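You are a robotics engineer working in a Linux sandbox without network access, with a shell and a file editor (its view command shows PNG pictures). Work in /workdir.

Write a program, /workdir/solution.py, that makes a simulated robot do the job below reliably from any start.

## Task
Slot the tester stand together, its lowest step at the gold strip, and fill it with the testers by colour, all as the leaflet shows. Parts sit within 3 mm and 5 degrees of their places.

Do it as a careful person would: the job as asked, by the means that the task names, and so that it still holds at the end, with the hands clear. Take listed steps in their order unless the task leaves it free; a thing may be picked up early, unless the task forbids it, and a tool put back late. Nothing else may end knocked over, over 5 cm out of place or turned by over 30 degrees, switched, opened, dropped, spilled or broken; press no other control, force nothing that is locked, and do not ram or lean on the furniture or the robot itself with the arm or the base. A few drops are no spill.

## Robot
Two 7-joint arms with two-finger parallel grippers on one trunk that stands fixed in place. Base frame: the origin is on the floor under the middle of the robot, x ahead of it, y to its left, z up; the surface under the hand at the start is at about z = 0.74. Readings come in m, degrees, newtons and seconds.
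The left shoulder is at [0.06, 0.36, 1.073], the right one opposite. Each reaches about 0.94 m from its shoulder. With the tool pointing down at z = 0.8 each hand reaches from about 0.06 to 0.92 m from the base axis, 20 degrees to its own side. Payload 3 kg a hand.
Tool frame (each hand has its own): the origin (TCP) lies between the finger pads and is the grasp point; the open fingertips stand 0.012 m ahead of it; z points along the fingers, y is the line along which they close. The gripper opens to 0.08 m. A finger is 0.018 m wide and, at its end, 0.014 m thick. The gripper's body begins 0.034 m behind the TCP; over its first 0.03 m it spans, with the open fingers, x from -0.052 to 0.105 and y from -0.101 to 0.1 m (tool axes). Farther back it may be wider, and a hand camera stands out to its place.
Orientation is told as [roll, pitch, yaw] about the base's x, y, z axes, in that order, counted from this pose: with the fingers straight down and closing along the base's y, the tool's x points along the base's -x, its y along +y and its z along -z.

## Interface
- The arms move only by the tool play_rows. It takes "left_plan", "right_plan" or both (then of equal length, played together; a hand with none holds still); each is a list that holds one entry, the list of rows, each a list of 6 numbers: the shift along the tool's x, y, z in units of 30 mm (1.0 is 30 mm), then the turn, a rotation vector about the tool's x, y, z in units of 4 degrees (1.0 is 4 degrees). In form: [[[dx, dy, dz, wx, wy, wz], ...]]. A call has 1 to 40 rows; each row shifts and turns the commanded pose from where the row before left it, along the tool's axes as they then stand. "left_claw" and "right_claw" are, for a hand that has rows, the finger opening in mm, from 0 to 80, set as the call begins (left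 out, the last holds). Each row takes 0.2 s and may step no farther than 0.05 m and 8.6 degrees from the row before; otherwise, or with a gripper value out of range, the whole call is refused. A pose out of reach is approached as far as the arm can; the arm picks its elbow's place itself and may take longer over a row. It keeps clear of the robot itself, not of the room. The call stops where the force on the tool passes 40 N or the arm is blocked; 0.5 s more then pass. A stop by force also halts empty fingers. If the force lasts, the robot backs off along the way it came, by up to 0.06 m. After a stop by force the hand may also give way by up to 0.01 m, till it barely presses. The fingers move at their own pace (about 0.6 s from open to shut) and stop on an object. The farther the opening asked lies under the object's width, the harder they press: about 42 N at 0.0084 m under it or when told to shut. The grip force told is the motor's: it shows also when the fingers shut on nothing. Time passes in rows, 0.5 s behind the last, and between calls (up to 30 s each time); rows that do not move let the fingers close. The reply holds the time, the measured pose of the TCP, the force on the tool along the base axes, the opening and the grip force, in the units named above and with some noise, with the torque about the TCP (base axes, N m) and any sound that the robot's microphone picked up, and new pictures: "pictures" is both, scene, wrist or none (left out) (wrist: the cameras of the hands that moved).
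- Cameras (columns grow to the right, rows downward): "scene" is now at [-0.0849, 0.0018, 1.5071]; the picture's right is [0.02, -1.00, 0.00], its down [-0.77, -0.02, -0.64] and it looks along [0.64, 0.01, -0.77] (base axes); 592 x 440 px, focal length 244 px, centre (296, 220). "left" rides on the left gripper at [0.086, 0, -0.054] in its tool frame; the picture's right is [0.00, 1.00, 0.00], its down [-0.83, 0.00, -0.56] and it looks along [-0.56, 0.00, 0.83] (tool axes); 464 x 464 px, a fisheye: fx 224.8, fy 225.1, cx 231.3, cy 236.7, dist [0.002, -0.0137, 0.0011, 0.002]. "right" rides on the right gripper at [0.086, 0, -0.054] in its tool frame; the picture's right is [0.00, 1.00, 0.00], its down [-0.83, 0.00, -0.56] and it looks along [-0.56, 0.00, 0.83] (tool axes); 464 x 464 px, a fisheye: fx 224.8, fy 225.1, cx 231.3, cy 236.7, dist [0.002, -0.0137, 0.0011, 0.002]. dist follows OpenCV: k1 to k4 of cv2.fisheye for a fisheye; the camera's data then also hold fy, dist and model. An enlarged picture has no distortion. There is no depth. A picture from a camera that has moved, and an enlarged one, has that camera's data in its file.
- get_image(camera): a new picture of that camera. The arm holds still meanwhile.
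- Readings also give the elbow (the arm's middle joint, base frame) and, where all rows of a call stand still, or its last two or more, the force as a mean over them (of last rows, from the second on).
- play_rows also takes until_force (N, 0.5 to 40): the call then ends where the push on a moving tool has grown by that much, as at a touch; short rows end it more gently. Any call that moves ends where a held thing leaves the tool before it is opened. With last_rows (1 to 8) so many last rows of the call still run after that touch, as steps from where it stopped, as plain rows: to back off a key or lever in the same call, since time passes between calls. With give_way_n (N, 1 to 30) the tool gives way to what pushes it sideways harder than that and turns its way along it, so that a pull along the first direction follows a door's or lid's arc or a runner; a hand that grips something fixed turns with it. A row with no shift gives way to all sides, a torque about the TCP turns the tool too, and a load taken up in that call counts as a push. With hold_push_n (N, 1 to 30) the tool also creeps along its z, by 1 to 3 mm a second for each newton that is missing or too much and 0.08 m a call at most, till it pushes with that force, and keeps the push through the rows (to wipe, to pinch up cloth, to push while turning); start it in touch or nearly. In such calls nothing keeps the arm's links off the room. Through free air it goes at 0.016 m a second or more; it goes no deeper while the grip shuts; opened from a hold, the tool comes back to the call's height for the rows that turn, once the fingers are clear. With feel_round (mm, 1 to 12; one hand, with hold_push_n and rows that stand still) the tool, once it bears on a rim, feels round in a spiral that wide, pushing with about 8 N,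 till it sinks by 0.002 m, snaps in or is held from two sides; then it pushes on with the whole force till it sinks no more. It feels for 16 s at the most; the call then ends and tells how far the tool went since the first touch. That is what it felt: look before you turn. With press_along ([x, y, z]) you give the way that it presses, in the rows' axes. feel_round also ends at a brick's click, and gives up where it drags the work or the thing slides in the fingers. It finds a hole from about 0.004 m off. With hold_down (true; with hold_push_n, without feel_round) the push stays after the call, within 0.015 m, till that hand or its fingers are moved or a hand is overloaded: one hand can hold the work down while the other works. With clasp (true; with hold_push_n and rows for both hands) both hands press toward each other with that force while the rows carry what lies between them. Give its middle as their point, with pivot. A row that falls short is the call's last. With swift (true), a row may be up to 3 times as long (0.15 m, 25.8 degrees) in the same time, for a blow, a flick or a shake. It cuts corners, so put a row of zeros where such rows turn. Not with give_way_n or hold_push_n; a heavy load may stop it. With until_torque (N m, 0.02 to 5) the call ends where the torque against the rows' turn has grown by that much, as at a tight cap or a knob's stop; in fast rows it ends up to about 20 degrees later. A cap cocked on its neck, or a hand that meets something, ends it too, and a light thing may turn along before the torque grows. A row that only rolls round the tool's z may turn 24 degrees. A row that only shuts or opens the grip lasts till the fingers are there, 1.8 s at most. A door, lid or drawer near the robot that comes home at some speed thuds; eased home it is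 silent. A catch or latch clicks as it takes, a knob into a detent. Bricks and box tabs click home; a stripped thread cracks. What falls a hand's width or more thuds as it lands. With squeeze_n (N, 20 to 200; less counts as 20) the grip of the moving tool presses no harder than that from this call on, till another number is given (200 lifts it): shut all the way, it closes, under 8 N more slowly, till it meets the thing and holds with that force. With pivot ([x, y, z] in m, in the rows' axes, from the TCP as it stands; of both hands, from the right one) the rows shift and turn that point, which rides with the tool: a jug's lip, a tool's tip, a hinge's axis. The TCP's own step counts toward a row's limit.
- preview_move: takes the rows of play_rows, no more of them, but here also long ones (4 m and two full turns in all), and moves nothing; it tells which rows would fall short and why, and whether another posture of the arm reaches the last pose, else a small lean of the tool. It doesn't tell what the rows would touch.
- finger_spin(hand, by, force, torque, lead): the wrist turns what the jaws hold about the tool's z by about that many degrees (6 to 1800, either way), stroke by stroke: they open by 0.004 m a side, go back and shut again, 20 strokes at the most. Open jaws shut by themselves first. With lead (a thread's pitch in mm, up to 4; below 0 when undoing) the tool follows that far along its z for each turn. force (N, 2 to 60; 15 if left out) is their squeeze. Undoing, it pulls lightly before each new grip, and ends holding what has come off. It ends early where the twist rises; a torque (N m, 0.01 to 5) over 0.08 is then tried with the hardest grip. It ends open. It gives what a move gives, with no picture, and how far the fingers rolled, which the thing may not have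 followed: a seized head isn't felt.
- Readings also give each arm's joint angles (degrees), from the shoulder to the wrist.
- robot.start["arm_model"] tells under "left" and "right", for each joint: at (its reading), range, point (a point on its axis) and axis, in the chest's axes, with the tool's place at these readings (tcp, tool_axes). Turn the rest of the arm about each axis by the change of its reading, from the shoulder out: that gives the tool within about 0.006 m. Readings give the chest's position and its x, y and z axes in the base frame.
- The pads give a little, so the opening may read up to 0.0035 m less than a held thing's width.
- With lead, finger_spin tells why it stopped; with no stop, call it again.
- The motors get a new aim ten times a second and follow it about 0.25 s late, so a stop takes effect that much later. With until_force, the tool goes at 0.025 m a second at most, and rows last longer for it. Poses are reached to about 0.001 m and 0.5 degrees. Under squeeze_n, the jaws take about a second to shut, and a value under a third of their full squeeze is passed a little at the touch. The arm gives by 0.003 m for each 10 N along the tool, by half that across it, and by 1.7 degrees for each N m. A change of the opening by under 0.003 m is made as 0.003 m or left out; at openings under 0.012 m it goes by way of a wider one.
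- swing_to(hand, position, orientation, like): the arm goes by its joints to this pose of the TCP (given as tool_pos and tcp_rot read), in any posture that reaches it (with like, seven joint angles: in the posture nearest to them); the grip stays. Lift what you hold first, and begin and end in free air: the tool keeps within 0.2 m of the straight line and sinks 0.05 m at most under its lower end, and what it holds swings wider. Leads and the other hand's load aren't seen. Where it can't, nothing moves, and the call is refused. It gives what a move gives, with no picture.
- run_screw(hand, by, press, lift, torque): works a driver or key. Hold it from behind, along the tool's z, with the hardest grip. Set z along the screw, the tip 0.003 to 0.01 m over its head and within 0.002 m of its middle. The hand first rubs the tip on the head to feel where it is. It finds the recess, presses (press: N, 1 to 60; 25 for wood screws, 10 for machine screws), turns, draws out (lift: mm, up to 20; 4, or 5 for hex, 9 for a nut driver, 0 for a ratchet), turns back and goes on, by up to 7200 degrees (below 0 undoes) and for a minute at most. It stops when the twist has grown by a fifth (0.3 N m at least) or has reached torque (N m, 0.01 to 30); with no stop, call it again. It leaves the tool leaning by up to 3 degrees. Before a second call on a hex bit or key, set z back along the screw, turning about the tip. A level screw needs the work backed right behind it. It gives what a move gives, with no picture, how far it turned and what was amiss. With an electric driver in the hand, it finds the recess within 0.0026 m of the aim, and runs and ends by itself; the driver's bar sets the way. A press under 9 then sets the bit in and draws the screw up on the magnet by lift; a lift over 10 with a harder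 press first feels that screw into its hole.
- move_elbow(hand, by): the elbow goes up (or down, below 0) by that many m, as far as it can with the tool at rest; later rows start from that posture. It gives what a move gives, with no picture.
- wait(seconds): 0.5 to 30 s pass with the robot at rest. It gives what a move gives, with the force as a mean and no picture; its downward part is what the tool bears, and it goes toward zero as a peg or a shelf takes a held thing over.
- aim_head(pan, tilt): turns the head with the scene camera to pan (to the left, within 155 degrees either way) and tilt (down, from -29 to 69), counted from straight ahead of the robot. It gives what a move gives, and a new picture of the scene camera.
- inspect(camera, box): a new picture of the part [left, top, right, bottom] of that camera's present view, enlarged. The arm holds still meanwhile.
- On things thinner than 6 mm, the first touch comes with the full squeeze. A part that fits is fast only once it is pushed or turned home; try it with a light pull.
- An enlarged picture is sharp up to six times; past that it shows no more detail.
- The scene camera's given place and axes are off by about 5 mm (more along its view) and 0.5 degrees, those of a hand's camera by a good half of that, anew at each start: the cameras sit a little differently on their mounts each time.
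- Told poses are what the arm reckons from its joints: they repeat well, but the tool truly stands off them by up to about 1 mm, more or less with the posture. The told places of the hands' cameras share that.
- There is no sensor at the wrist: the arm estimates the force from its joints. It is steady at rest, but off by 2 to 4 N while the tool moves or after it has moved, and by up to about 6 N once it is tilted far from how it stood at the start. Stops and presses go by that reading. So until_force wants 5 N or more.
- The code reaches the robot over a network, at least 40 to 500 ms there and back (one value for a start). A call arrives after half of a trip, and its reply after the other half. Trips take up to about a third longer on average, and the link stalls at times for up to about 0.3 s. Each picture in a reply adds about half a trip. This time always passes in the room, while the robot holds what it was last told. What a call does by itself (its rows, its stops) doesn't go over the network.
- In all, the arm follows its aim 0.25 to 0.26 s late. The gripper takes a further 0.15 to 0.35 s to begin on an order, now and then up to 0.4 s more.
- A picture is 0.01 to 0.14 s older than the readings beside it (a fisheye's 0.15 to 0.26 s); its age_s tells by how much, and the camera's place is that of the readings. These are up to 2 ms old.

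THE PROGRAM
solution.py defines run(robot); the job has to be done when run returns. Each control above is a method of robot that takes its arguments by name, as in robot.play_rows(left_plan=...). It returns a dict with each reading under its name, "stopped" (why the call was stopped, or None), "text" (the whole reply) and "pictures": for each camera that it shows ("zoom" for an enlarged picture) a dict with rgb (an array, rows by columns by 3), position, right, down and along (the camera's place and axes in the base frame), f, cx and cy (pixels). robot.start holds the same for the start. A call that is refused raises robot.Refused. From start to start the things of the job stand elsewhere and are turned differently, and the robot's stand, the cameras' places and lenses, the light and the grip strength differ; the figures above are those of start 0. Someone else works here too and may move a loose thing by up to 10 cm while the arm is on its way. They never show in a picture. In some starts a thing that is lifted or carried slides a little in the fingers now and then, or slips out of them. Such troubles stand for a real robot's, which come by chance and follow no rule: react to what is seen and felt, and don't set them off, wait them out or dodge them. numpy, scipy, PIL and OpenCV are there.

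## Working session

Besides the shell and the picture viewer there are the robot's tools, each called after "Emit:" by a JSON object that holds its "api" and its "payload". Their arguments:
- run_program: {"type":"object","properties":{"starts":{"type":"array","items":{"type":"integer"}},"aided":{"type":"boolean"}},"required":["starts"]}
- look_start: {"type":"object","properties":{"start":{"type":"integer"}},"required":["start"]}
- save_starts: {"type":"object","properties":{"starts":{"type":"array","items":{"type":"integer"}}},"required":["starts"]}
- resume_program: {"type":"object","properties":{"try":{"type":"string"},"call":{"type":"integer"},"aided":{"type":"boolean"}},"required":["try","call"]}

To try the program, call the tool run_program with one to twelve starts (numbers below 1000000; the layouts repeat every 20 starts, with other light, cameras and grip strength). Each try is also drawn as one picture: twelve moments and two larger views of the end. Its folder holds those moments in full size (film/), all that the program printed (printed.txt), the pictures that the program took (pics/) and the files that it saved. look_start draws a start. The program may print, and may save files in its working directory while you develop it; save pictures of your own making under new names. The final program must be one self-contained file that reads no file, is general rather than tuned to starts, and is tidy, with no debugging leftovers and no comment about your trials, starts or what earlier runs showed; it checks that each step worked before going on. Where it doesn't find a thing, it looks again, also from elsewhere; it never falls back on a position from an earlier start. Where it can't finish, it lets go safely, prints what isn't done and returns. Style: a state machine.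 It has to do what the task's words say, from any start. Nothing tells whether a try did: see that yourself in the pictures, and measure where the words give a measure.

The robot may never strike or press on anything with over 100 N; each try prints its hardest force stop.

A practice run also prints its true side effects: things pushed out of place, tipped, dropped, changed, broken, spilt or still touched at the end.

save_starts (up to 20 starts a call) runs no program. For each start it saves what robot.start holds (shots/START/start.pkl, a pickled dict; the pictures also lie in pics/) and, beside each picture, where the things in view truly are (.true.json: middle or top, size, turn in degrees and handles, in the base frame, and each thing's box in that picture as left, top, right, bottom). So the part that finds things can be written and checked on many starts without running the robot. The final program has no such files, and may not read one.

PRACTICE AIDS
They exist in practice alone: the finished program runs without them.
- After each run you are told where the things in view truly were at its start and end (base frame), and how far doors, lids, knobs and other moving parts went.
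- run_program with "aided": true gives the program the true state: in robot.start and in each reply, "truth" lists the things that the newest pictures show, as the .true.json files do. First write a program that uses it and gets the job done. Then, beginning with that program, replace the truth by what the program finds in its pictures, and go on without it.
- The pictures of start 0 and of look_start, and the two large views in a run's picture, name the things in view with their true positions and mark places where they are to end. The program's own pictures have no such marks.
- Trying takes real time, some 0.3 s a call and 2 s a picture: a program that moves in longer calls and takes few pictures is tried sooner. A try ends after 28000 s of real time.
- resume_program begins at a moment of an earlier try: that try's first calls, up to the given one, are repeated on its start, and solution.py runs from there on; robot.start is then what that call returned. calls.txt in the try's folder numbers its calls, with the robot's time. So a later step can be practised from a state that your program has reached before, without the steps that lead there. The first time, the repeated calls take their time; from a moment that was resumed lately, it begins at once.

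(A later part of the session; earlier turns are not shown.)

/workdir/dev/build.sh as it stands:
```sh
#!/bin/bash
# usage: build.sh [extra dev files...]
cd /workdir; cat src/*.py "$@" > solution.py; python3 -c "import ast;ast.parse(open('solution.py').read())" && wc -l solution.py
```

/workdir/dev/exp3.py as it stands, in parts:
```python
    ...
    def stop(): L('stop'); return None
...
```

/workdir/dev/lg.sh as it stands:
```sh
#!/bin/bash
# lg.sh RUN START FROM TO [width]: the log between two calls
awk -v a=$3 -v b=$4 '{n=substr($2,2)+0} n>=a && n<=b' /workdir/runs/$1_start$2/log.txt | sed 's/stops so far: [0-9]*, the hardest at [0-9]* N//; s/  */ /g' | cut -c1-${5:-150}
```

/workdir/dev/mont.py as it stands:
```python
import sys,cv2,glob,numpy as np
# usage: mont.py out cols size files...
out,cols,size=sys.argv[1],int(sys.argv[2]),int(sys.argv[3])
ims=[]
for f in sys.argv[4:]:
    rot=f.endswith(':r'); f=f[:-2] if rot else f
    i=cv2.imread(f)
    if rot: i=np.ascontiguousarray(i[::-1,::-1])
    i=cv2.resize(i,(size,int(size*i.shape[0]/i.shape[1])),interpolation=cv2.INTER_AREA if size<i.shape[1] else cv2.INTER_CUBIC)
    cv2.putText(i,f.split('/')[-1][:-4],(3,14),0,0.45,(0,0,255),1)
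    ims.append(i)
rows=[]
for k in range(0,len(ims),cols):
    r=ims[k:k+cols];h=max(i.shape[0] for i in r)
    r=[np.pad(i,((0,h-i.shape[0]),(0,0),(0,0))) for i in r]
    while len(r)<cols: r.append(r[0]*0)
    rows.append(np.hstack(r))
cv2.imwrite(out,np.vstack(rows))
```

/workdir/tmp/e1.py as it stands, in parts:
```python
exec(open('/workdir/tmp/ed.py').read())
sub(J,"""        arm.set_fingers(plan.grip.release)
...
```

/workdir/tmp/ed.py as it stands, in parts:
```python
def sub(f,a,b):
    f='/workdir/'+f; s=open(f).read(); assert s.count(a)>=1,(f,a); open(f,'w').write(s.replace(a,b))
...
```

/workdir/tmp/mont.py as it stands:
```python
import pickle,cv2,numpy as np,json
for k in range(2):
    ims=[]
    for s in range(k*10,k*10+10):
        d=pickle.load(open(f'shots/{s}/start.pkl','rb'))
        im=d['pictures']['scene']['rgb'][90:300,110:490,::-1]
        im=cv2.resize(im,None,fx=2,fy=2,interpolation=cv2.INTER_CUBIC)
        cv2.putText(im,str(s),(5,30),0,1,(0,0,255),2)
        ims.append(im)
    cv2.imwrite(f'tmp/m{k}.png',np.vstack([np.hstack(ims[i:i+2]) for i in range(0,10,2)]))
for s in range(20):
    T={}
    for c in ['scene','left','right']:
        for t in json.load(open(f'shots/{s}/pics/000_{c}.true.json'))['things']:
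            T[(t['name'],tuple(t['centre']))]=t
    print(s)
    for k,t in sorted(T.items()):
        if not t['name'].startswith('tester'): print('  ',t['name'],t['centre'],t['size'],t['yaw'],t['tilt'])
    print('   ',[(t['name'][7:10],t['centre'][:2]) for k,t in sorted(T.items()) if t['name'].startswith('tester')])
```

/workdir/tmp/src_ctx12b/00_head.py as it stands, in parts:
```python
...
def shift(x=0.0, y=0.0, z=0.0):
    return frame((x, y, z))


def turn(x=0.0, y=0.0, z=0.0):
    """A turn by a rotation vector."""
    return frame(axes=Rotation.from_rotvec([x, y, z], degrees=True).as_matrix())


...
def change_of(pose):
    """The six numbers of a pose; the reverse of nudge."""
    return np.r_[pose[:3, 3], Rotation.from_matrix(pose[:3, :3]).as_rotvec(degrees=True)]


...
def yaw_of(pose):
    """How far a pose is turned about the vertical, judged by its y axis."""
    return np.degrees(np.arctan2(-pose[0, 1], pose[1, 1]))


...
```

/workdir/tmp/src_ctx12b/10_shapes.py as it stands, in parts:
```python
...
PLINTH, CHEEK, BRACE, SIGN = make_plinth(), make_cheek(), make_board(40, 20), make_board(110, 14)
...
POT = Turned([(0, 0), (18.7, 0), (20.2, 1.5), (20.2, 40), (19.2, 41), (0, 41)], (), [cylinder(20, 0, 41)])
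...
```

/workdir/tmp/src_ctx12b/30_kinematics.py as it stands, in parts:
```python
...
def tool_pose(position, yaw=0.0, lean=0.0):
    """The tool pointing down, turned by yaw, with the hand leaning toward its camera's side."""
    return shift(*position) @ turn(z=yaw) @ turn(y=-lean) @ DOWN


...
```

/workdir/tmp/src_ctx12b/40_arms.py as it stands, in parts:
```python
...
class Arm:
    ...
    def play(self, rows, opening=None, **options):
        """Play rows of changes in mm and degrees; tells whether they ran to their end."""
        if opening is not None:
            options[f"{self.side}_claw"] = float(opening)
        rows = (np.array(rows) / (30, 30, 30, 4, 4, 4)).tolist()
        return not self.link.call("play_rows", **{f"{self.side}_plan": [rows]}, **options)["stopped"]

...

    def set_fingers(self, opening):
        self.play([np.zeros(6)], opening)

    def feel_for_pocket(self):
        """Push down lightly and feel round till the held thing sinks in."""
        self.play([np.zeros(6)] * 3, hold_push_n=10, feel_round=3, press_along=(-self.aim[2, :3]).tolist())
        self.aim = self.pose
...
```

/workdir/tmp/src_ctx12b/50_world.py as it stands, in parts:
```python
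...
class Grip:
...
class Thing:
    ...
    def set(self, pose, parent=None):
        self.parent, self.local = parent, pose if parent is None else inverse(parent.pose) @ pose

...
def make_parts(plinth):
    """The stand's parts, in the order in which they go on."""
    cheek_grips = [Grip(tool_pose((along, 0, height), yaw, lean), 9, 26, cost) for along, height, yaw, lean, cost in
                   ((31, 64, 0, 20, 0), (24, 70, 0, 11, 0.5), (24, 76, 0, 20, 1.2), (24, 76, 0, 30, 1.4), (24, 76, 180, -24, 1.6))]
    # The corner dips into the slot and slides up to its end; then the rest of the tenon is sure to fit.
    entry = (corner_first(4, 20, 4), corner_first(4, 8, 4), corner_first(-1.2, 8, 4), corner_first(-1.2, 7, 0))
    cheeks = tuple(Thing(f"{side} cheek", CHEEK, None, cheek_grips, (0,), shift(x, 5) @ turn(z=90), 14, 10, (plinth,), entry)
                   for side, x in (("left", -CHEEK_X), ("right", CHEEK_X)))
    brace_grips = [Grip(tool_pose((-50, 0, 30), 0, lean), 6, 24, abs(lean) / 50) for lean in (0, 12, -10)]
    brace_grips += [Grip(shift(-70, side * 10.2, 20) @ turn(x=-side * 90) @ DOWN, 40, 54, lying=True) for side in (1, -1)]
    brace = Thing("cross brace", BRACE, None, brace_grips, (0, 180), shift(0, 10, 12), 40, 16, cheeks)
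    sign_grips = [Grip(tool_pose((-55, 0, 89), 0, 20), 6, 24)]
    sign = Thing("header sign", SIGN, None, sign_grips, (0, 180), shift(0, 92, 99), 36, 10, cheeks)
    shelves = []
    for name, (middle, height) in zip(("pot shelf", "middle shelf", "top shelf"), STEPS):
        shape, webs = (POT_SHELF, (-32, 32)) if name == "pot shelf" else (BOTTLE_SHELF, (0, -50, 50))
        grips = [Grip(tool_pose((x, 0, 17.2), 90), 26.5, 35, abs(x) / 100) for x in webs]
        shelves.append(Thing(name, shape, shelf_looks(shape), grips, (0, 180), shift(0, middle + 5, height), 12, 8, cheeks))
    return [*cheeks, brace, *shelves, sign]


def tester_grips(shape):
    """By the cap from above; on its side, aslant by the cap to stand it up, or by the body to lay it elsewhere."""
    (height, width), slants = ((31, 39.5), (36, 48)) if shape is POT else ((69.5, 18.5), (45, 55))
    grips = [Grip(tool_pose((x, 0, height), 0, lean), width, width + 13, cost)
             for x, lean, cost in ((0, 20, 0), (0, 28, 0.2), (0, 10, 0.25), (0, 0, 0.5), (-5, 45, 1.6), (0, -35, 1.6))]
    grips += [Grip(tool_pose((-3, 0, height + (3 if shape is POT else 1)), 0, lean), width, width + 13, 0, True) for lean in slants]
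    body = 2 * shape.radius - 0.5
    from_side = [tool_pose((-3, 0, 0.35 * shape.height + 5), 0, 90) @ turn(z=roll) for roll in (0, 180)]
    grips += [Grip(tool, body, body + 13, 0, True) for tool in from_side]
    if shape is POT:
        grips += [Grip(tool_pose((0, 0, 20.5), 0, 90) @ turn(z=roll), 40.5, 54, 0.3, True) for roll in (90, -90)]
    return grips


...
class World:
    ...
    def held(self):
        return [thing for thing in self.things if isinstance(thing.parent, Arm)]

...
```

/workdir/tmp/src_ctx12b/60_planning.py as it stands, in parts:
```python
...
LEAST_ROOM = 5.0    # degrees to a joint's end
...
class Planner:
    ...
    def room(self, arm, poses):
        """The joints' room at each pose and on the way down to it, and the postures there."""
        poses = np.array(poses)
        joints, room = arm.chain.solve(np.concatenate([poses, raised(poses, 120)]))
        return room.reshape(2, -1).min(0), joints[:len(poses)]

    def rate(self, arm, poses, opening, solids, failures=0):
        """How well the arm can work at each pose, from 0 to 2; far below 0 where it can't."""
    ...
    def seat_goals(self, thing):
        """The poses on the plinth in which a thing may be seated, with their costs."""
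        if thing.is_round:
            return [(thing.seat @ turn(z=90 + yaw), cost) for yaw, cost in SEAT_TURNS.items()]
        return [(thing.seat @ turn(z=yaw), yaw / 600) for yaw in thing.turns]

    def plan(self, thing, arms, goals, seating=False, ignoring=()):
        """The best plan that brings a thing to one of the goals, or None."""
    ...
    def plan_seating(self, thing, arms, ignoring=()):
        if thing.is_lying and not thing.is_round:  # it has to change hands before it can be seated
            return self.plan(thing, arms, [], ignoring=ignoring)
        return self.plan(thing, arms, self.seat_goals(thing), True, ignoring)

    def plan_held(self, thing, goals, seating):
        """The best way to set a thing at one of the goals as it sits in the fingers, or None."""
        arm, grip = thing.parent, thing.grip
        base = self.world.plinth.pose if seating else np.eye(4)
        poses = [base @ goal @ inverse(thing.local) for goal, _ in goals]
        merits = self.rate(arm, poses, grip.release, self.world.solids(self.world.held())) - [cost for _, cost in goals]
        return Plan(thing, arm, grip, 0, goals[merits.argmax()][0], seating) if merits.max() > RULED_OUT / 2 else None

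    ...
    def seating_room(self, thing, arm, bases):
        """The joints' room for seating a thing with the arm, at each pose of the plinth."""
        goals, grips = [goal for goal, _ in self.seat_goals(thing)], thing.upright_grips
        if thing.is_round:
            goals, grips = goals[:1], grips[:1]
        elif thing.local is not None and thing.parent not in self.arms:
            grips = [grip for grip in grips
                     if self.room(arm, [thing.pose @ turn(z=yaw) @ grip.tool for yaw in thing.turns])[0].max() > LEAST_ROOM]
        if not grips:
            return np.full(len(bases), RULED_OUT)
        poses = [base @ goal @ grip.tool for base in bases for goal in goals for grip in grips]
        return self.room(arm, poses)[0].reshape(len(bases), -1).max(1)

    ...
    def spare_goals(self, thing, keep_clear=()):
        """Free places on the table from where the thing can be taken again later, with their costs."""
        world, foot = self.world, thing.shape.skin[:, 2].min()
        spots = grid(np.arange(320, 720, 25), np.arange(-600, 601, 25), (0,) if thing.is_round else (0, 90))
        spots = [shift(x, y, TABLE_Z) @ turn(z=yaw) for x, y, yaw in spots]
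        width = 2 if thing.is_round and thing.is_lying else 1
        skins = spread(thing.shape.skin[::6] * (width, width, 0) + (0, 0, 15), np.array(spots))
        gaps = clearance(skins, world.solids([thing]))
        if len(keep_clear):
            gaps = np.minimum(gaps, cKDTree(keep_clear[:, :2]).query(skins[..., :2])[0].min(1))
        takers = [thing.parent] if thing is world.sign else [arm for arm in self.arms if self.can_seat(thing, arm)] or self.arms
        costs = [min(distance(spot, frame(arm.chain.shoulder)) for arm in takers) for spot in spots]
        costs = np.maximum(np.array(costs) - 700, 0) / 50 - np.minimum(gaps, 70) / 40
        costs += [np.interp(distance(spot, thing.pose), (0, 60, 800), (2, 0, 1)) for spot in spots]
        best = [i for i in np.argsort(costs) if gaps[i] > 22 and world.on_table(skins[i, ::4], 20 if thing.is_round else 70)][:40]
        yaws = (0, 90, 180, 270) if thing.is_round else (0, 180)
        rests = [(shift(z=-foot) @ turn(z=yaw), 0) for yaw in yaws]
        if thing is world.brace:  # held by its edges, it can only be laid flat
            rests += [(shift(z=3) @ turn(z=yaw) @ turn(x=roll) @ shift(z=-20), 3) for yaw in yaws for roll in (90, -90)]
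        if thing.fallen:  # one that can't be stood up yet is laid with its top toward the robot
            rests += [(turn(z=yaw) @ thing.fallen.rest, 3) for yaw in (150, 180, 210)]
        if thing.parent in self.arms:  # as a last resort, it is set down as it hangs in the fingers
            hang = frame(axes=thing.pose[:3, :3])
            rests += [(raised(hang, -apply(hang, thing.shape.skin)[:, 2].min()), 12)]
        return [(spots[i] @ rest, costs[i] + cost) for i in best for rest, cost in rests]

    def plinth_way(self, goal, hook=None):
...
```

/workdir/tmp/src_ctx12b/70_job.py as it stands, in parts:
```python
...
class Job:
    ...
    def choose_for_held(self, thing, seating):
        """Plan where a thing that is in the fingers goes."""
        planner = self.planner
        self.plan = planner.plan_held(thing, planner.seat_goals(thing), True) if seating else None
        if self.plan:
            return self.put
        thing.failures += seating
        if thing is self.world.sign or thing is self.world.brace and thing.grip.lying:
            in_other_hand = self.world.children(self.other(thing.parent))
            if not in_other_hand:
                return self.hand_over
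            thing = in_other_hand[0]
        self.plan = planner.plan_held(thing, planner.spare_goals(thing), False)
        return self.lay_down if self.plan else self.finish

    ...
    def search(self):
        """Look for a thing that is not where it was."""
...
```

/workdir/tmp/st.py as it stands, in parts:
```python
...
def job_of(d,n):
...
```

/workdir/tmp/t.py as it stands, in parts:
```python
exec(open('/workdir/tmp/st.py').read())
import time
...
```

```bash
cd /workdir; cat > tmp/gripstat.py <<'E'
import re,glob,collections
import numpy as np
S=collections.defaultdict(list)
for f in sorted(glob.glob('runs/03[3-9]*/log.txt')+glob.glob('runs/04*/log.txt')):
    name=None; prev=None
    for l in open(f):
        m=re.search(r'STATE take (\w+) (\w+) (\w+) turn \S+ grip \[(\d+)\]',l)
        if m: name=(m[2],int(m[4]),m[3])
        if "_claw': 0.0" in l and name and name[0] in('spray','dropper'):
            v=[float(x) for x in re.findall(r'-?\d+\.\d*',l.split('}')[1].split('STOP')[0])]
            p=[float(x) for x in re.findall(r'-?\d+\.\d*',prev.split('}')[1].split('STOP')[0])] if '}' in prev else v
            S[name[:2]].append((v[2],v[8]-p[8],v[9],v[2]-p[2]))
        prev=l
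for k in sorted(S):
    a=np.array(S[k]); print(k,len(a),'z %.1f'%np.median(a[:,0]),'dFz pct',np.percentile(a[:,1],[5,50,90,99,100]).round(1),'gap',np.percentile(a[:,2],[0,50,99,100]),'dz',np.percentile(a[:,3],[50,99,100]).round(1))
E
python3 tmp/gripstat.py
```

```text
('dropper', 0) 87 z 809.9 dFz pct [-0.2  0.6  2.   3.5  4.2] gap [17.6 18.  18.4 18.4] dz [0.3 1.4 1.6]
('dropper', 1) 5 z 810.5 dFz pct [1.9 2.5 3.8 4.1 4.1] gap [17.8 18.  18.1 18.1] dz [1.  1.2 1.2]
('dropper', 6) 1 z 757.3 dFz pct [0.4 0.4 0.4 0.4 0.4] gap [17.9 17.9 17.9 17.9] dz [-0.1 -0.1 -0.1]
('spray', 0) 65 z 809.9 dFz pct [-0.2  0.5  1.8  3.9  4.1] gap [18.  18.4 18.6 18.6] dz [0.3 1.2 1.3]
('spray', 1) 31 z 810.7 dFz pct [0.8 2.8 5.  5.7 5.9] gap [18.2 18.3 18.5 18.5] dz [1.1 2.1 2.1]
```

```bash
cd /workdir; dev/lg.sh 042 310 42 62 170 | grep -v " fit "; for f in $(grep -l "STATE draw_plinth" runs/03[3-9]*/log.txt runs/04*/log.txt); do echo $f $(awk '/STATE draw_plinth/{d=1} /STATE take/{d=0} d && /play_ . 3  /{print}' $f | sed 's/.*F \[//; s/\].*//' | awk '{printf "%d ", sqrt($1*$1+$2*$2)}'); done | cut -c6-220; python3 dev/mont.py tmp/m.png 2 700 runs/042_start310/ov_025.jpg runs/042_start310/ov_040.jpg
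```

```text
 87.4 #42 play_ l 3 {'left_claw': 80.0} [613.3 96.9 886.5] [-0.1 35. 91.9] F [ 0.3 0.6 -0.9] gap 80.1 
 87.4 #42 LOOK left 42
 89.2 #43 play_ l 5 [613. 96.7 788.4] [-0.1 35. 92. ] F [-0.5 -0.1 -1.8] gap 80.1 
 90.7 #44 play_ l 1 {'until_force': 8} [613.4 96.7 776.5] [-0.1 35. 92. ] F [-0.3 -0.1 -0.5] gap 80.1 STOP the force on the tool changed by as much as was asked 
 91.9 #45 play_ l 3 [613.4 96.7 776.4] [-0.1 35.2 91.9] F [-4.1 0.9 10.4] gap 80.1 
 93.0 #46 play_ l 3 [613.4 96.7 776.4] [-0.1 35.2 91.9] F [-4.6 1.2 13. ] gap 80.1 
 94.2 #47 play_ l 3 [609.6 96.8 776.4] [ 0. 35.2 92.3] F [ 9.5 -3.1 11.4] gap 78.5 
 95.4 #48 play_ l 3 [600.6 96.9 776.2] [-0.1 35.3 92.4] F [ 2.9 -1.3 16.6] gap 79.0 
 96.5 #49 play_ l 3 [592.3 96.9 776.3] [-0.1 35.3 92.3] F [ 3.4 0.9 16.1] gap 79.3 
 97.7 #50 play_ l 3 [585.7 96.6 776.3] [-0.1 35.2 92.5] F [ 6.6 1.8 15.6] gap 78.5 
 98.9 #51 play_ l 3 [578.5 96. 776.4] [-0.1 35.3 92.5] F [10.3 -1.6 14.7] gap 78.3 
100.0 #52 play_ l 3 [570.8 96.3 776.3] [ 0. 35.4 92.6] F [ 4.9 -0.9 17. ] gap 79.0 
101.6 #53 play_ l 5 [570.3 96.5 796.3] [-0.1 35.3 92.6] F [ 0.3 -0.3 -0.1] gap 80.1 
103.2 #54 play_ l 5 [569.9 96.4 896.9] [-0.1 35.3 92.6] F [-0.9 -0.3 -1.3] gap 80.1 
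103.2 #54 LOOK left 54
103.2 #54 STATE choose
103.2 #54 STATE take left cheek right turn 0 grip [0] seating True
109.8 #55 swing l 0 [ 359.8 600.2 1129.8] [ 0.1 -28. -72. ] F [ 0.5 0.8 -1.5] gap 80.1 
113.8 #56 swing r 0 [ 608.5 -207.7 900. ] [ -0.2 -19.8 11.3] F [ 0.8 -0.5 -0.4] gap 80.1 
115.0 #57 play_ r 3 {'right_claw': 26.0} [ 608.4 -207.8 884.9] [ -0.3 -20.1 11.4] F [-1.1 1.1 -0.7] gap 26.0 
115.0 #57 LOOK right 57
116.3 #58 play_ r 2 [ 609.2 -206.4 860.5] [ -0.3 -20.1 11.4] F [-1.1 -0.9 0.7] gap 26.0 
118.3 #59 play_ r 1 {'until_force': 10} [ 609.5 -206.7 824.3] [ -0.2 -20.1 11.4] F [-1.1 -0.6 2. ] gap 26.0 
119.5 #60 play_ r 1 {'right_claw': 0.0} [ 609.5 -206.8 824.2] [ -0.2 -20.1 11.4] F [-0.9 0.1 1.5] gap 8.8 
120.7 #61 play_ r 3 [ 609.2 -207.2 848.8] [ -0.3 -20.1 11.3] F [-0.6 -1. -1.8] gap 8.8 
120.7 #61 STATE put left cheek right turn 0 grip [0] seating True
122.2 #62 play_ r 4 [ 609.1 -207.1 995.6] [ -0.1 -19.9 11.3] F [ 0.1 -0.2 0. ] gap 0.0 STOP the held thing left the tool 
122.2 #62 STATE recover
033_start301/log.txt 5 8 13 17 16 15 6 7 9 13 7
033_start306/log.txt 2 3 10 8 14 11 11
033_start307/log.txt 4 6 11 10 9 14 13 10 13 16 14
035_start206/log.txt 3 1 11 12 15 15 16
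036_start201/log.txt 5 5 8 6 12 11 13 17 17 5 7
036_start207/log.txt 3 3 11 4 6 10 17 17 15 10 16
042_start309/log.txt 4 6 14 17 16 12 10 17 11 17 15 15 18 11
042_start310/log.txt 4 6 2 5 5 5 13 15 0 4 4 9 3 3 6 10 4
042_start313/log.txt 0 3 10 13 16 15
042_start316/log.txt 1 15 17 18 17 1 2 2 16 16 21 2 4 5 11 11 15 16 12
042_start321/log.txt 2 4 11 14 15 14 16 16 5 2
```

View /workdir/tmp/m.png

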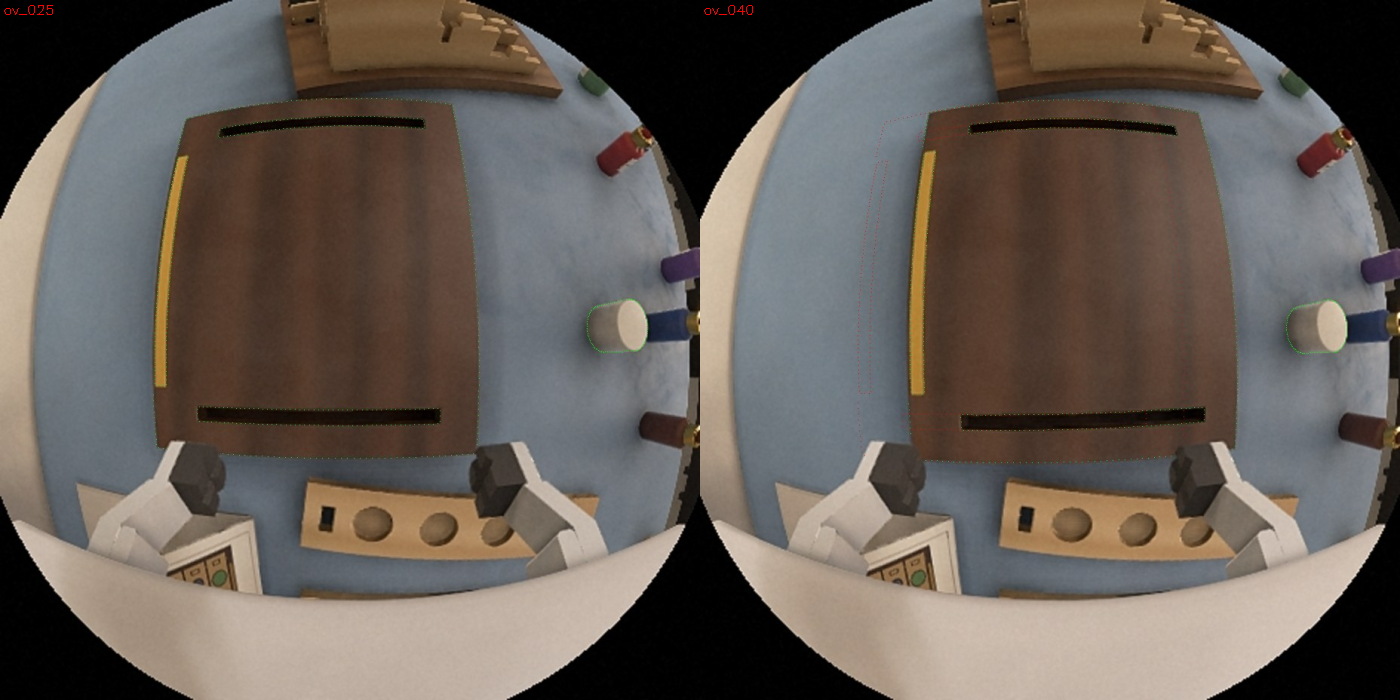

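```bash
cd /workdir; cat tmp/ed.py; cat dev/drop.py; cat dev/drop2.py; cat dev/parts_only.py; dev/lg.sh 042 310 62 80 170 | head -60; cat tmp/st.py; cat tmp/pic.py
```

```text
def sub(f,a,b):
    f='/workdir/'+f; s=open(f).read(); assert s.count(a)>=1,(f,a); open(f,'w').write(s.replace(a,b))
def between(f,a,b,new):
    f='/workdir/'+f; s=open(f).read(); i=s.index(a); j=s.index(b,i) if b else len(s); open(f,'w').write(s[:i]+new+s[j:])
H,S,V,F,K,A,W,P,J=['src/'+n+'.py' for n in('00_head','10_shapes','20_vision','25_finding','30_kinematics','40_arms','50_world','60_planning','70_job')]
D='dev/log.py'

# DEV: let a board go while it is lifted
def dev_setup(J):
    seed=int(abs(J.left.pose[0,3]*100+J.right.pose[1,3]*1000+J.head_eye[0]*1e4))
    rng=np.random.default_rng(seed); W=J.world
    target=W.brace
    height=float(rng.choice([35,60,100])); off=rng.normal(size=2)*15; take=J.take; done=[]
    def dropping():
        nxt=take()
        if J.plan.thing is target and target.parent is J.plan.arm and not done:
            done.append(1); arm=J.plan.arm; L('DROP',target.name,height); print('DROP',target.name,height)
            arm.glide(shift(*off,height)@arm.aim@turn(x=rng.normal()*6,z=rng.normal()*10))
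            try: arm.glide(raised(arm.aim,120),opening=arm.gap+4)
            except Stopped: pass
            arm.aim=arm.pose; arm.set_fingers(0)
            raise Stopped('dev')
        return nxt
    J.take=dropping

# DEV: let each shelf go somewhere on its way to the seat
def dev_setup(J):
    seed=int(abs(J.left.pose[0,3]*100+J.right.pose[1,3]*1000+J.head_eye[0]*1e4))
    rng=np.random.default_rng(seed); W=J.world
    put=J.put; done=[]
    def dropping():
        p=J.plan; t=p.thing
        if t in W.shelves and t not in done:
            done.append(t); arm=p.arm; J.park(J.other(arm))
            goal=raised(W.plinth.pose@p.goal,t.depth+40)@inverse(t.local)
            start,swings=J.planner.route(arm,goal); arm.glide(start)
            way=[start]+[q for poses,_ in swings for q in poses]
            share=float(rng.choice([0.1,0.2,0.3,0.45,0.6,0.8])); k=max(1,int(round(share*(len(way)-1))))
            L('DROP',t.name,share); print('DROP',t.name,share)
            arm.glide(*way[1:k+1])
            try: arm.glide(raised(arm.aim,40),opening=arm.gap+5)
            except Stopped: pass
            arm.aim=arm.pose; arm.set_fingers(0)
            raise Stopped('dev')
        return put()
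    J.put=dropping
_waiting=World.waiting
def waiting(self):
    w=_waiting(self)
    return w if (w and not w[0].is_round) else []
World.waiting=waiting
122.2 #62 play_ r 4 [ 609.1 -207.1 995.6] [ -0.1 -19.9 11.3] F [ 0.1 -0.2 0. ] gap 0.0 STOP the held thing left the tool 
122.2 #62 STATE recover
123.7 #63 STATE failed left cheek
123.7 #63 STATE choose
123.7 #63 STATE search
124.5 #64 play_ l 1 [ 360. 600.2 1130.1] [ 0. -28. -71.9] F [ 1.1 0.2 -0.7] gap 80.1 
125.2 #65 play_ r 1 [ 609.1 -207.6 1010.1] [ -0.2 -19.9 11.3] F [0.1 0.1 0.1] gap 0.0 
127.1 #66 swing r 0 [ 599. -116.5 1005.7] [ -0.2 10.2 -33.7] F [-0.2 -2. -0.4] gap 0.0 
128.1 #67 play_ r 2 [ 599.2 -117. 1005.8] [ -0.1 10.2 -33.6] F [-0.2 -2.1 -0.7] gap 0.0 
128.1 #67 LOOK right 67
131.3 #68 swing r 0 [ 589.3 -301.5 1005.8] [ 0.1 9.8 64. ] F [0.1 0. 1.8] gap 0.0 
132.2 #69 play_ r 2 [ 589.3 -301.3 1005.8] [ 0.1 9.8 64. ] F [ 0.1 -0.1 2. ] gap 0.0 
132.2 #69 LOOK right 69
134.9 #70 swing r 0 [ 359.6 -600.1 1130.1] [ -0.1 -28.2 72.1] F [-0.6 1. 0. ] gap 0.0 
135.9 #72 SIDE scene 72 f 1008
135.9 #72 fit group1 pr 3 d [-0.6 3.8 2. -0.1 -0. -0. ] q 0.71 622 1.0
135.9 #72 fit CHEEK pr 1.5 d [-1.9 -0.4 3.7 0.2 -3.5 -0.7] q 0.20 667 2.1
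135.9 #72 fit CHEEK pr 3 d [ 0.4 -0.2 2.8 1. -8.2 -0.3] q 0.18 686 2.1
135.9 #72 SEATED left cheek q 0.20 h 9.9
135.9 #72 fit CHEEK pr 5 d [ 1.1 2.3 0. -0. -0. 0.7] q 0.12 799 2.3
135.9 #72 fit CHEEK pr 5 d [ 2.5 -11. 0. -0. 0. -0.9] q 0.33 1012 2.8
135.9 #72 fit CHEEK pr 5 d [ 3.6 2.4 -0. 0. -0. 1.2] q 0.11 761 2.2
135.9 #72 fit CHEEK pr 5 d [-8.5 -3.5 -0. 0. -0. 2.1] q 0.13 714 2.0
135.9 #72 fit CHEEK pr 5 d [-1.4 1.9 0. -0. -0. -1.6] q 0.13 794 2.2
135.9 #72 fit CHEEK pr 5 d [-5.4 2.1 0. 0. -0. 2.8] q 0.48 715 2.0
135.9 #72 fit CHEEK pr 5 d [ 3.5 2.3 -0. -0. 0. -3.3] q 0.15 709 1.9
135.9 #72 fit CHEEK pr 8 d [ 3. 0.9 3.4 0. -0. -0.3] q 0.12 787 2.2
135.9 #72 fit CHEEK pr 8 d [ 1.3 -1.5 -0.1 -1.8 -0.5 0.6] q 0.12 808 2.2
135.9 #72 fit CHEEK pr 8 d [-11.2 0.4 0.7 0.4 1. -0.8] q 0.12 799 2.2
135.9 #72 fit CHEEK pr 8 d [ 0.1 -0.8 3.5 0.2 -0. 0.2] q 0.14 815 2.3
135.9 #72 fit CHEEK pr 8 d [-1.8 0.6 1.4 -0.2 1.1 -0.5] q 0.35 1009 2.8
135.9 #72 fit CHEEK pr 8 d [-0.3 0.3 0.2 -0.3 0.3 -0. ] q 0.13 715 2.0
135.9 #72 fit CHEEK pr 8 d [-0.4 -1.7 0.9 5. 0. 0.5] q 0.71 892 2.4
135.9 #72 DROPPED left cheek True [ 598.9 -195.9 766.2 -85. 1.3 -0.6]
135.9 #72 STATE choose
135.9 #72 STATE choose
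135.9 #72 STATE choose
135.9 #72 STATE choose
135.9 #72 STATE choose
135.9 #72 STATE choose
135.9 #72 STATE choose
135.9 #72 STATE choose
135.9 #72 STATE choose
135.9 #72 STATE choose
135.9 #72 STATE choose
135.9 #72 STATE choose
135.9 #72 STATE finish
135.9 #72 STATE report
# load a Job from a job_###.pkl (offline)
exec(open('/workdir/dev/dbg.py').read())
np.set_printoptions(precision=1,suppress=True,linewidth=200)
class R:
    class Refused(Exception): pass
def set_arm(a,pose,gap=None):
    j=a.chain.solve([pose])[0][0]; ang=Rotation.from_matrix((pose@inverse(DOWN))[:3,:3]).as_euler('xyz',degrees=True)
    a.link.reply=dict(a.link.reply,**{a.side+'_tool_pos':pose[:3,3]/1000,a.side+'_tcp_rot':ang,a.side+'_joint angles':j}); a.aim=pose
    if gap is not None: a.link.reply[a.side+'_finger_gap']=gap/1000
def job_of(d,n):
    st=pickle.load(open(f'/workdir/runs/{d}/job_{n:03d}.pkl','rb')); s=int(d.split('start')[1])%20
    r=R(); r.start=pickle.load(open(f'/workdir/shots/{s}/start.pkl','rb')); r.start.update(st['start']); J=Job(r)
    nm=lambda p:getattr(p,'name',getattr(p,'side',None)); P={nm(x):x for x in J.world.things+J.arms}; P[None]=None
    for k,(l,p,f) in st['things'].items(): P[k].local,P[k].parent,P[k].grasped,P[k].grip=l,P[p],l,(P[k].grips or [None])[0]
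    for a,c,m in zip(J.arms,st['corr'],st['aim']): a.camera_correction=c; set_arm(a,m)
    J.scene_correction,J.world.table,J.workplace=st['scene'],st['table'].reshape(-1,2),st['workplace']
    return J,P
exec(open('/workdir/dev/dbg.py').read())
import os,re
_idx={}
def own_view(d,n,side):
    S=pickle.load(open(f'{d}/st_{n:03d}.pkl','rb')); tool=S['tools'][side][0]
    if (d,side) not in _idx:
        fs=sorted(f for f in glob.glob(f'{d}/pics/*_{side}.json') if not os.path.basename(f).startswith('000'))
        ns=[int(l.split()[-1]) for l in open(d+'/log.txt') if 'LOOK '+side in l]
        _idx[d,side]=dict(zip(ns,fs[len(fs)-len(ns):]))
    f=_idx[d,side][n]; p=load(f[:-5]+'.png')
    assert np.linalg.norm(np.array(p['position'])*1000-apply(tool,[86,0,-54]))<2
    return View(p,S['corr'][side],moved(fingers(S['tools'][side][1])+PALM,tool)),S
def world_of(S):
    W=World(); T={t.name:t for t in W.things}
    for k,p,q in S['things']: T[k].local=p
    for k,p,q in S['things']:
        if q in('plinth','rack') and p is not None: T[k].set(p,T[q])
    return W,T
```

```bash
cd /workdir; cat src/20_vision.py
```

```text
# ---------------------------------------------------------------------------------------------------
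# Pictures
# ---------------------------------------------------------------------------------------------------

TABLE_RGB = np.array([116, 140, 165], np.float32) / 255
# Hue, saturation and brightness of each material, once a picture is balanced on the table's blue.
COLOURS = {
    "table": (210, 0.30, 0.60), "shade": (212, 0.30, 0.38), "wood": (39, 0.40, 0.68), "walnut": (23, 0.37, 0.32),
    "rack": (31, 0.48, 0.42), "sign": (110, 0.18, 0.20), "white": (60, 0.04, 0.80), "grey": (60, 0.04, 0.50),
    "yellow": (45, 0.69, 0.72), "green": (112, 0.32, 0.58), "pink": (340, 0.29, 0.72), "purple": (264, 0.44, 0.52),
    "teal": (178, 0.55, 0.52), "black": (220, 0.06, 0.21), "brown": (17, 0.52, 0.33), "red": (2, 0.63, 0.50),
    "orange": (28, 0.70, 0.72), "blue": (228, 0.55, 0.48),
}


def sample(image, pixels):
    """The image's values at an array of pixels with three axes; 0 outside."""
    pixels = np.clip(pixels, -1e4, 1e4).astype(np.float32)
    return cv2.remap(image, pixels[..., 0], pixels[..., 1], cv2.INTER_LINEAR)


class View:
    """A picture, with the pose of its camera and the solids of the hand that carries it."""

    def __init__(self, picture, correction=np.eye(4), hand=()):
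        self.rgb = np.asarray(picture["rgb"], np.float32) / 255
        axes = np.array([picture["right"], picture["down"], picture["along"]], float).T
        self.told = frame(np.array(picture["position"]) * 1000, Rotation.from_matrix(axes).as_matrix())
        self.pose = self.told @ correction
        self.focal = np.array([picture["f"], picture.get("fy", picture["f"])], float)
        self.centre = np.array([picture["cx"], picture["cy"]], float)
        self.distortion = picture["dist"] if picture.get("model") == "fisheye" else None
        self.size = np.array(self.rgb.shape[1::-1])
        self.hand = list(hand)

    @property
    def eye(self):
        return self.pose[:3, 3]

    def project(self, points):
        """Pixels of points that are given in the camera's axes."""
        if self.distortion is None:
            return self.centre + self.focal * points[..., :2] / np.maximum(points[..., 2:], 1e-3)
        radius = np.maximum(np.hypot(points[..., 0], points[..., 1]), 1e-9)
        angle = np.minimum(np.arctan2(radius, points[..., 2]), 1.5)
        bent = angle * (1 + sum(k * angle ** (2 * i + 2) for i, k in enumerate(self.distortion)))
        return self.centre + self.focal * points[..., :2] * (bent / radius)[..., None]

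    def pixels(self, points):
        return self.project(apply(inverse(self.pose), points))

    def contains(self, pixels, margin=3):
        inside = ((pixels > margin) & (pixels < self.size - 1 - margin)).all(-1)
        if self.distortion is not None:
            inside &= np.linalg.norm(pixels - self.centre, axis=-1) < self.size[0] / 2 + 14 - margin
        return inside

    def shows(self, points, blockers):
        """Which of the points are in sight."""
        seen = sample(self.free, self.pixels(points)[None])[0] > 0.99
        for solid in blockers:
            seen &= ~solid.hides(self.eye, points + unit(self.eye - points), grow=-0.2)
        return seen

    def share(self, materials):
        return sum(self.materials[name] for name in materials) * self.free

    @cached_property
    def free(self):
        """1 where the picture shows the room, 0 where it shows the hand or nothing."""
        mask = self.contains(grid(*map(np.arange, self.size)), 0).reshape(self.size).T.astype(np.uint8).copy()
        for solid in self.hand:
            points = solid.skin(8)
            for piece in np.array_split(points[np.argsort(self.pixels(points)[:, 0])], 1 + len(points) // 150):
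                cv2.fillConvexPoly(mask, cv2.convexHull(self.pixels(piece).round().astype(np.int32)), 0)
        return cv2.erode(mask, np.ones((7, 7), np.uint8)).astype(np.float32)

    @cached_property
    def gradient(self):
        """The change of each colour along x and y, as a share of the brightness round about."""
        smooth, level = (cv2.GaussianBlur(self.rgb, (0, 0), blur) for blur in (0.8, 6))
        return [cv2.Sobel(smooth, cv2.CV_32F, dx, 1 - dx, scale=1 / 8) / (level + 0.12) for dx in (1, 0)]

    @cached_property
    def balanced(self):
        """The picture scaled so that the table has its own blue."""
        pixels = self.pixels(grid(np.arange(300, 800, 8), np.arange(-550, 550, 8), [TABLE_Z]))[None]
        seen = sample(self.rgb, pixels)[sample(self.free, pixels) > 0.99]
        blueness = (seen[:, 2] - seen[:, 0]) / (seen.sum(1) + 0.1)
        if len(seen) < 30:
            return self.rgb
        table = seen[blueness > np.percentile(blueness, 90) - 0.045]
        return cv2.GaussianBlur(self.rgb, (0, 0), 0.6) * TABLE_RGB / np.median(table, 0)

    @cached_property
    def materials(self):
        """For each material, how likely each pixel shows it."""
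        hue, saturation, brightness = cv2.split(cv2.cvtColor(self.balanced.astype(np.float32), cv2.COLOR_RGB2HSV))
        hue, brightness = np.radians(hue), np.log(brightness + 0.04)
        likely = {}
        for name, (h, s, v) in COLOURS.items():
            off_hue = 2 * saturation * s * (1 - np.cos(hue - np.float32(np.radians(h)))) / 0.055 ** 2
            off_rest = ((saturation - s) / (0.05 + 0.1 * s)) ** 2 + ((brightness - np.float32(np.log(v + 0.04))) / 0.24) ** 2
            likely[name] = (1 + (off_hue + off_rest) / 8) ** -5
        total = sum(likely.values()) + 0.002
        return {name: (value / total).astype(np.float32) for name, value in likely.items()}


# ---------------------------------------------------------------------------------------------------
# Measuring things, by their edges
# ---------------------------------------------------------------------------------------------------

@dataclass
class Fit:
    pose: np.ndarray
    quality: float  # the share of the expected edges that the pictures show
    count: int      # how many edge samples were expected
    shown: float = 1.0  # their share of those that would show if nothing hid them

    def beats(self, other):
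        """Whether this fit is clearly the better one."""
        return self.quality > other.quality + 0.1 and self.quality * self.count > 1.15 * other.quality * other.count


def edge_profiles(view, pixels, normals, reach):
    """The strength (0 to 1) of edges found across each expected edge, and their exact offsets."""
    offsets = np.arange(-reach - 1, reach + 2)
    line = pixels[:, None] + offsets[:, None] * normals[:, None]
    tangents = normals[:, ::-1] * (1, -1)
    gx, gy = (sum(sample(part, line + along * tangents[:, None]) for along in (-1.5, 0, 1.5)) / 3 for part in view.gradient)
    across, along = (np.linalg.norm(gx * way[:, :1, None] + gy * way[:, 1:, None], axis=-1) for way in (normals, tangents))
    before, here, after = across[:, :-2], across[:, 1:-1], across[:, 2:]
    clean = np.maximum(here - 1.5 * along[:, 1:-1], 0) ** 2
    strength = clean / (clean + 0.025 ** 2) * (here > before) * (here >= after) * view.contains(line[:, 1:-1])
    return strength, offsets[1:-1] + 0.5 * (after - before) / np.maximum(2 * here - before - after, 1e-9)


def gather_edges(shape, views, placing, guess, spread, blockers):
    """For the shape's edges in sight: how they move with each unknown, and the edges found near them."""
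    found = []
    for view in views:
        to_camera = placing(guess, view)
        points, tangents = shape.edges(inverse(to_camera)[:3, 3])
        pixels = view.project(apply(to_camera, points))
        ways = view.project(apply(to_camera, points + 0.1 * tangents)) - pixels
        lengths = np.linalg.norm(ways, axis=1)
        seen = view.contains(pixels) & (lengths * np.linalg.norm(apply(to_camera, points), axis=1) > 0.02 * view.focal[0])
        in_room = apply(view.pose @ to_camera, points)
        for solid in list(blockers) + view.hand:
            seen &= ~solid.hides(view.eye, in_room + 1.0 * unit(view.eye - in_room), grow=-0.2)
        if seen.any():
            points, pixels, normals = points[seen], pixels[seen], unit(ways[seen, ::-1] * (1, -1))
            slopes = [((view.project(apply(placing(guess + 0.01 * step, view), points)) - pixels) * normals).sum(1) * 100
                      for step in np.eye(len(guess))]
            found.append((view, pixels, normals, np.array(slopes).T))
    if not found:
        return None
    slopes = np.concatenate([item[3] for item in found])
    reach = int(np.clip(2.2 * np.percentile(np.linalg.norm(slopes * spread, axis=1), 85), 5, 60))
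    profiles = [edge_profiles(view, pixels, normals, reach) for view, pixels, normals, _ in found]
    return slopes, np.concatenate([p[0] for p in profiles]), np.concatenate([p[1] for p in profiles])


def best_jump(slopes, strength, spread, guess, prior):
    """The change of the unknowns that lays most expected edges on found ones, by narrowing random trials."""
    random = np.random.default_rng(0)
    chosen = random.permutation(len(slopes))[:450]
    slopes, strength, reach = slopes[chosen], strength[chosen].astype(np.float32), strength.shape[1] // 2
    width = max(1.0, 0.2 * np.median(np.linalg.norm(slopes * spread, axis=1)))
    seeds, scatter = np.zeros((1, len(spread))), spread
    for _ in range(5):
        trials = seeds[random.integers(len(seeds), size=2500)] + random.normal(size=(2500, len(spread))) * scatter
        trials = np.concatenate([seeds, trials])
        padded = np.pad(strength, ((0, 0), (int(3 * width) + 2,) * 2))
        near = np.max([np.roll(padded, k, 1) * np.exp(-0.5 * (k / width) ** 2)
                       for k in range(-int(2.5 * width), int(2.5 * width) + 1)], 0)
        columns = np.clip((trials @ slopes.T + reach + int(3 * width) + 2.5).astype(int), 0, near.shape[1] - 1)
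        scores = near[np.arange(len(slopes)), columns].mean(1) - 0.002 * (((guess + trials) / prior) ** 2).sum(1)
        seeds = trials[np.argsort(-scores)[:25]]
        scatter, width = scatter * 0.45, max(0.9, width * 0.7)
    return seeds[0]


def fit_edges(shape, views, placing, prior, blockers=(), jumps=2):
    """Fit unknowns, expected near 0 within prior, where placing(unknowns, view) puts the shape in a camera."""
    prior = np.maximum(np.array(prior, float), 1e-4)
    guess = np.zeros(len(prior))
    for share in [1, 0.4, 0.4][:jumps] + [0, 0]:
        edges = gather_edges(shape, views, placing, guess, prior * share, blockers)
        if edges is None or len(edges[0]) < 12:
            return guess, 0.0, 0
        slopes, strength, offsets = edges
        change = best_jump(slopes, strength, prior * share, guess, prior) if share else np.zeros(len(prior))
        for width in (1.5, 1.0, 0.8, 0.7, 0.7):
            misses = offsets - (slopes @ change)[:, None]
            match = strength * np.exp(-0.5 * (misses / width) ** 2)
            weights, misses = match.max(1), misses[np.arange(len(match)), match.argmax(1)]
            weighted = slopes.T * weights * min(1, 400 / len(weights))  # samples along an edge err alike
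            change += np.linalg.solve(weighted @ slopes + np.diag(prior ** -2.0),
                                      weighted @ misses - (guess + change) / prior ** 2)
        guess, matched = guess + change, (np.abs(misses) < 1.0) & (weights > 0.15)
    telling = slopes[:, :2] ** 2 + 1e-9  # a shape that is off along one way still matches the edges that run that way
    return guess, float(min(matched.mean(), 0.2 + (matched @ telling / telling.sum(0)).min())), len(matched)


def fit_pose(shape, views, pose, prior, blockers=(), pivot=np.eye(4), jumps=2):
    """Measure a thing expected at pose; prior tells how far it may be off along and about the pivot's axes."""
    def placed(change):
        return pose @ pivot @ nudge(change) @ inverse(pivot)

    change, quality, count = fit_edges(shape, views, lambda change, view: inverse(view.pose) @ placed(change),
                                       prior, blockers, jumps)
    unhidden = max(len(shape.edges(apply(inverse(placed(change)), view.eye))[0]) for view in views)
    return Fit(placed(change), quality, count, count / max(unhidden, 1))


def fit_camera(shots, plinth, camera_prior, play, blockers):
    """Correct a camera by its shots of the plinth, each a list of views from one place; the plinth may be off by play.

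    Sets the views right, and gives the camera's correction and the plinth's fit.
    """
    def placing(change, view):
        return inverse(view.told @ nudge(change[:6])) @ plinth @ nudge(change[6:])

    def misses(change):
        return np.r_[np.ravel([apply(placing(change, shot[0]), corners) - there for shot, there in zip(shots, seen)]),
                     change / prior]

    prior = np.array([*camera_prior, play, play, 0.5, 1e-3, 1e-3, play / 4])
    corners, views = slab(-135, 135, -112, 112, 0, 200), sum(shots, [])
    seen = [apply(inverse(shot[0].pose) @ fit_pose(PLINTH, shot, plinth, (10, 10, 5, 0.4, 0.4, 1.5), blockers, jumps=3).pose,
                  corners) for shot in shots]
    rough = least_squares(misses, np.zeros(12), x_scale=prior).x
    fine, quality, count = fit_edges(PLINTH, views, lambda change, view: placing(rough + change, view), prior, blockers, jumps=0)
    change = rough + fine
    for view in views:
        view.pose = view.told @ nudge(change[:6])
    return nudge(change[:6]), Fit(plinth @ nudge(change[6:] * (1, 1, 0, 0, 0, 1)), quality, count)
```

```bash
cd /workdir; python3 - <<'E'
exec(open('/workdir/tmp/ed.py').read())
sub(W,"else ((69.5, 18.5), (45, 55))","else ((71, 18.5), (45, 55))")
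sub(W,"height + (3 if shape is POT else 1))","height + 3 * (shape is POT))")
sub(A,'''    def set_fingers(self, opening):
        self.play([np.zeros(6)], opening)
''','''    def set_fingers(self, opening):
        """Open or shut the fingers; tells whether they got there without a stop."""
        through = self.play([np.zeros(6)], opening)
        self.aim = self.aim if through else self.pose
        return through
''')
sub(J,'''            arm.set_fingers(0)
            if abs(arm.gap + 0.8 - grip.width) < 2.5:''','''            if arm.set_fingers(0) and abs(arm.gap + 0.8 - grip.width) < 2.5:''')
sub(W,'''    # The corner dips''','''    cheek_grips += [Grip(shift(87, 0, 115) @ turn(x=-side * 90) @ tool_pose((0, 0, height), side * 90, lean), 30, 44, cost, True)
                    for side in (1, -1) for height, lean, cost in ((8.7, 0, 0), (11, 20, 0.1), (11.8, 35, 0.4))]
    # The corner dips''')
sub(P,'''        if thing.is_lying and not thing.is_round:  # it has to change hands before it can be seated
            return self.plan(thing, arms, [], ignoring=ignoring)
''','''        if thing.is_lying and not thing.is_round:  # first a cheek is stood on the table, and a brace changes hands
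            return self.plan(thing, arms, self.spare_goals(thing) if thing.shape is CHEEK else [], ignoring=ignoring)
''')
sub(P,'''        elif thing.local is not None and thing.parent not in self.arms:
''','''        elif thing.local is not None and thing.parent not in self.arms and not thing.is_lying:
''')
sub(P,'''        return [(spots[i] @ rest, costs[i] + cost) for i in best for rest, cost in rests]
''','''        goals = [(spots[i] @ rest, costs[i] + cost) for i in best for rest, cost in rests]
        if thing.shape is CHEEK and goals:
            goals = [(goal, cost - ease) for (goal, cost), ease in zip(goals, self.retaking(thing, [goal for goal, _ in goals]))]
        return goals

    def retaking(self, cheek, poses):
        """How well a cheek can be taken at each pose with a grip that serves for its seat."""
        solids, merits = self.world.solids([cheek, *self.world.held()]), [np.full(len(poses), -10.0)]
        for arm in self.arms:
            for grip in cheek.upright_grips:
                if self.room(arm, [self.world.plinth.pose @ cheek.seat @ grip.tool])[0] > LEAST_ROOM:
                    merits.append(self.rate(arm, np.array(poses) @ grip.tool, grip.opening, solids) - grip.cost)
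        return np.max(merits, 0)
''')
sub(J,'''        self.plan = planner.plan_held(thing, planner.seat_goals(thing), True) if seating else None
''','''        fit_to_seat = seating and (thing.is_round or not thing.grip.lying)
        self.plan = planner.plan_held(thing, planner.seat_goals(thing), True) if fit_to_seat else None
''')
E
dev/build.sh dev/log.py; cat dev/dbg.py; ls runs/042_start310/job_*; cat > tmp/t2.py <<'E'
exec(open('/workdir/tmp/st.py').read())
import time
J,P=job_of('042_start310',72); W=J.world; c=P['left cheek']
for g in c.grips[5:]: print(change_of(g.tool), g.tool[:3,0], g.tool[:3,2])
base=c.pose
for name,pose in (('as is',base),('flip',base@shift(z=60)@turn(z=180)@shift(z=-60)),('turned',shift(500,-400,744.5)@turn(z=70)@turn(x=90)),('other',shift(600,-150,770.5)@turn(z=10)@turn(x=90))):
    c.set(pose); t=time.time(); p=J.planner.plan_seating(c,J.arms)
    print(name,'%.1fs'%(time.time()-t),p and (p.arm.side,[i for i,g in enumerate(c.grips) if g is p.grip],p.goal[:3,3],yaw_of(p.goal)))
E
python3 tmp/t2.py
```

```text
2160 solution.py
import sys,glob,json,pickle
exec(''.join(open(f).read() for f in sorted(glob.glob('/workdir/src/*.py'))))
def load(f):
    z=json.load(open(f[:-4]+'.json'));z['rgb']=cv2.imread(f)[...,::-1];return z
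def overlay(view,items,scale=2,blockers=(),im=None):
    if im is None: im=cv2.resize((view.rgb[...,::-1]*255).astype(np.uint8),None,fx=scale,fy=scale,interpolation=cv2.INTER_CUBIC)
    for shape,pose,col in items:
        P,_=shape.edges(apply(inverse(pose),view.eye)); P=apply(pose,P)
        ok=np.ones(len(P),bool)
        for s in list(blockers)+view.hand: ok&=~s.hides(view.eye,P+unit(view.eye-P),-0.2)
        for u in (view.pixels(P[ok])+0.5)*scale-0.5:
            if 0<=u[0]<im.shape[1]-1 and 0<=u[1]<im.shape[0]-1: im[int(u[1]+.5),int(u[0]+.5)]=col
    return im
def tpose(t,dz):
    return shift(*(np.array(t['centre'])*1000+[0,0,dz]))@turn(z=t['yaw'])
def truth(s):
    T=json.load(open(f'/workdir/shots/{s%20}/pics/000_scene.true.json'))['things']
    N=['plinth','cheek1','cheek2','brace','sign','white','yellow','green','pshelf','brown','red','orange','blue','bshelf','pink','purple']
    dz={'plinth':13,'cheek1':-60.5,'cheek2':-60.5,'brace':-20,'sign':-55,'pshelf':-6,'bshelf':-6}
    out={n:tpose(t,dz.get(n,0)) for n,t in zip(N,T)}
    for n in out:
        if n not in dz: out[n][2,3]=740
    return out
runs/042_start310/job_021.pkl
runs/042_start310/job_037.pkl
runs/042_start310/job_040.pkl
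runs/042_start310/job_054.pkl
runs/042_start310/job_063.pkl
runs/042_start310/job_072.pkl
[ 87.    8.7 115.   69.3 -69.3  69.3] [-0. -0.  1.] [ 0. -1. -0.]
[ 87.   11.  115.   83.7 -83.7  58.6] [-0.  -0.3  0.9] [ 0.  -0.9 -0.3]
[ 87.   11.8 115.   94.2 -94.2  49. ] [-0.  -0.6  0.8] [ 0.  -0.8 -0.6]
[ 87.   -8.7 115.  -69.3 -69.3 -69.3] [-0.  0.  1.] [ 0.  1. -0.]
[ 87.  -11.  115.  -83.7 -83.7 -58.6] [-0.   0.3  0.9] [ 0.   0.9 -0.3]
[ 87.  -11.8 115.  -94.2 -94.2 -49. ] [-0.   0.6  0.8] [ 0.   0.8 -0.6]
as is 1.2s ('right', [8], array([ 595., -500.,  754.]), np.float64(-0.0))
flip 1.2s ('right', [5], array([ 595., -550.,  754.]), np.float64(-0.0))
turned 0.9s None
other 0.9s None
```

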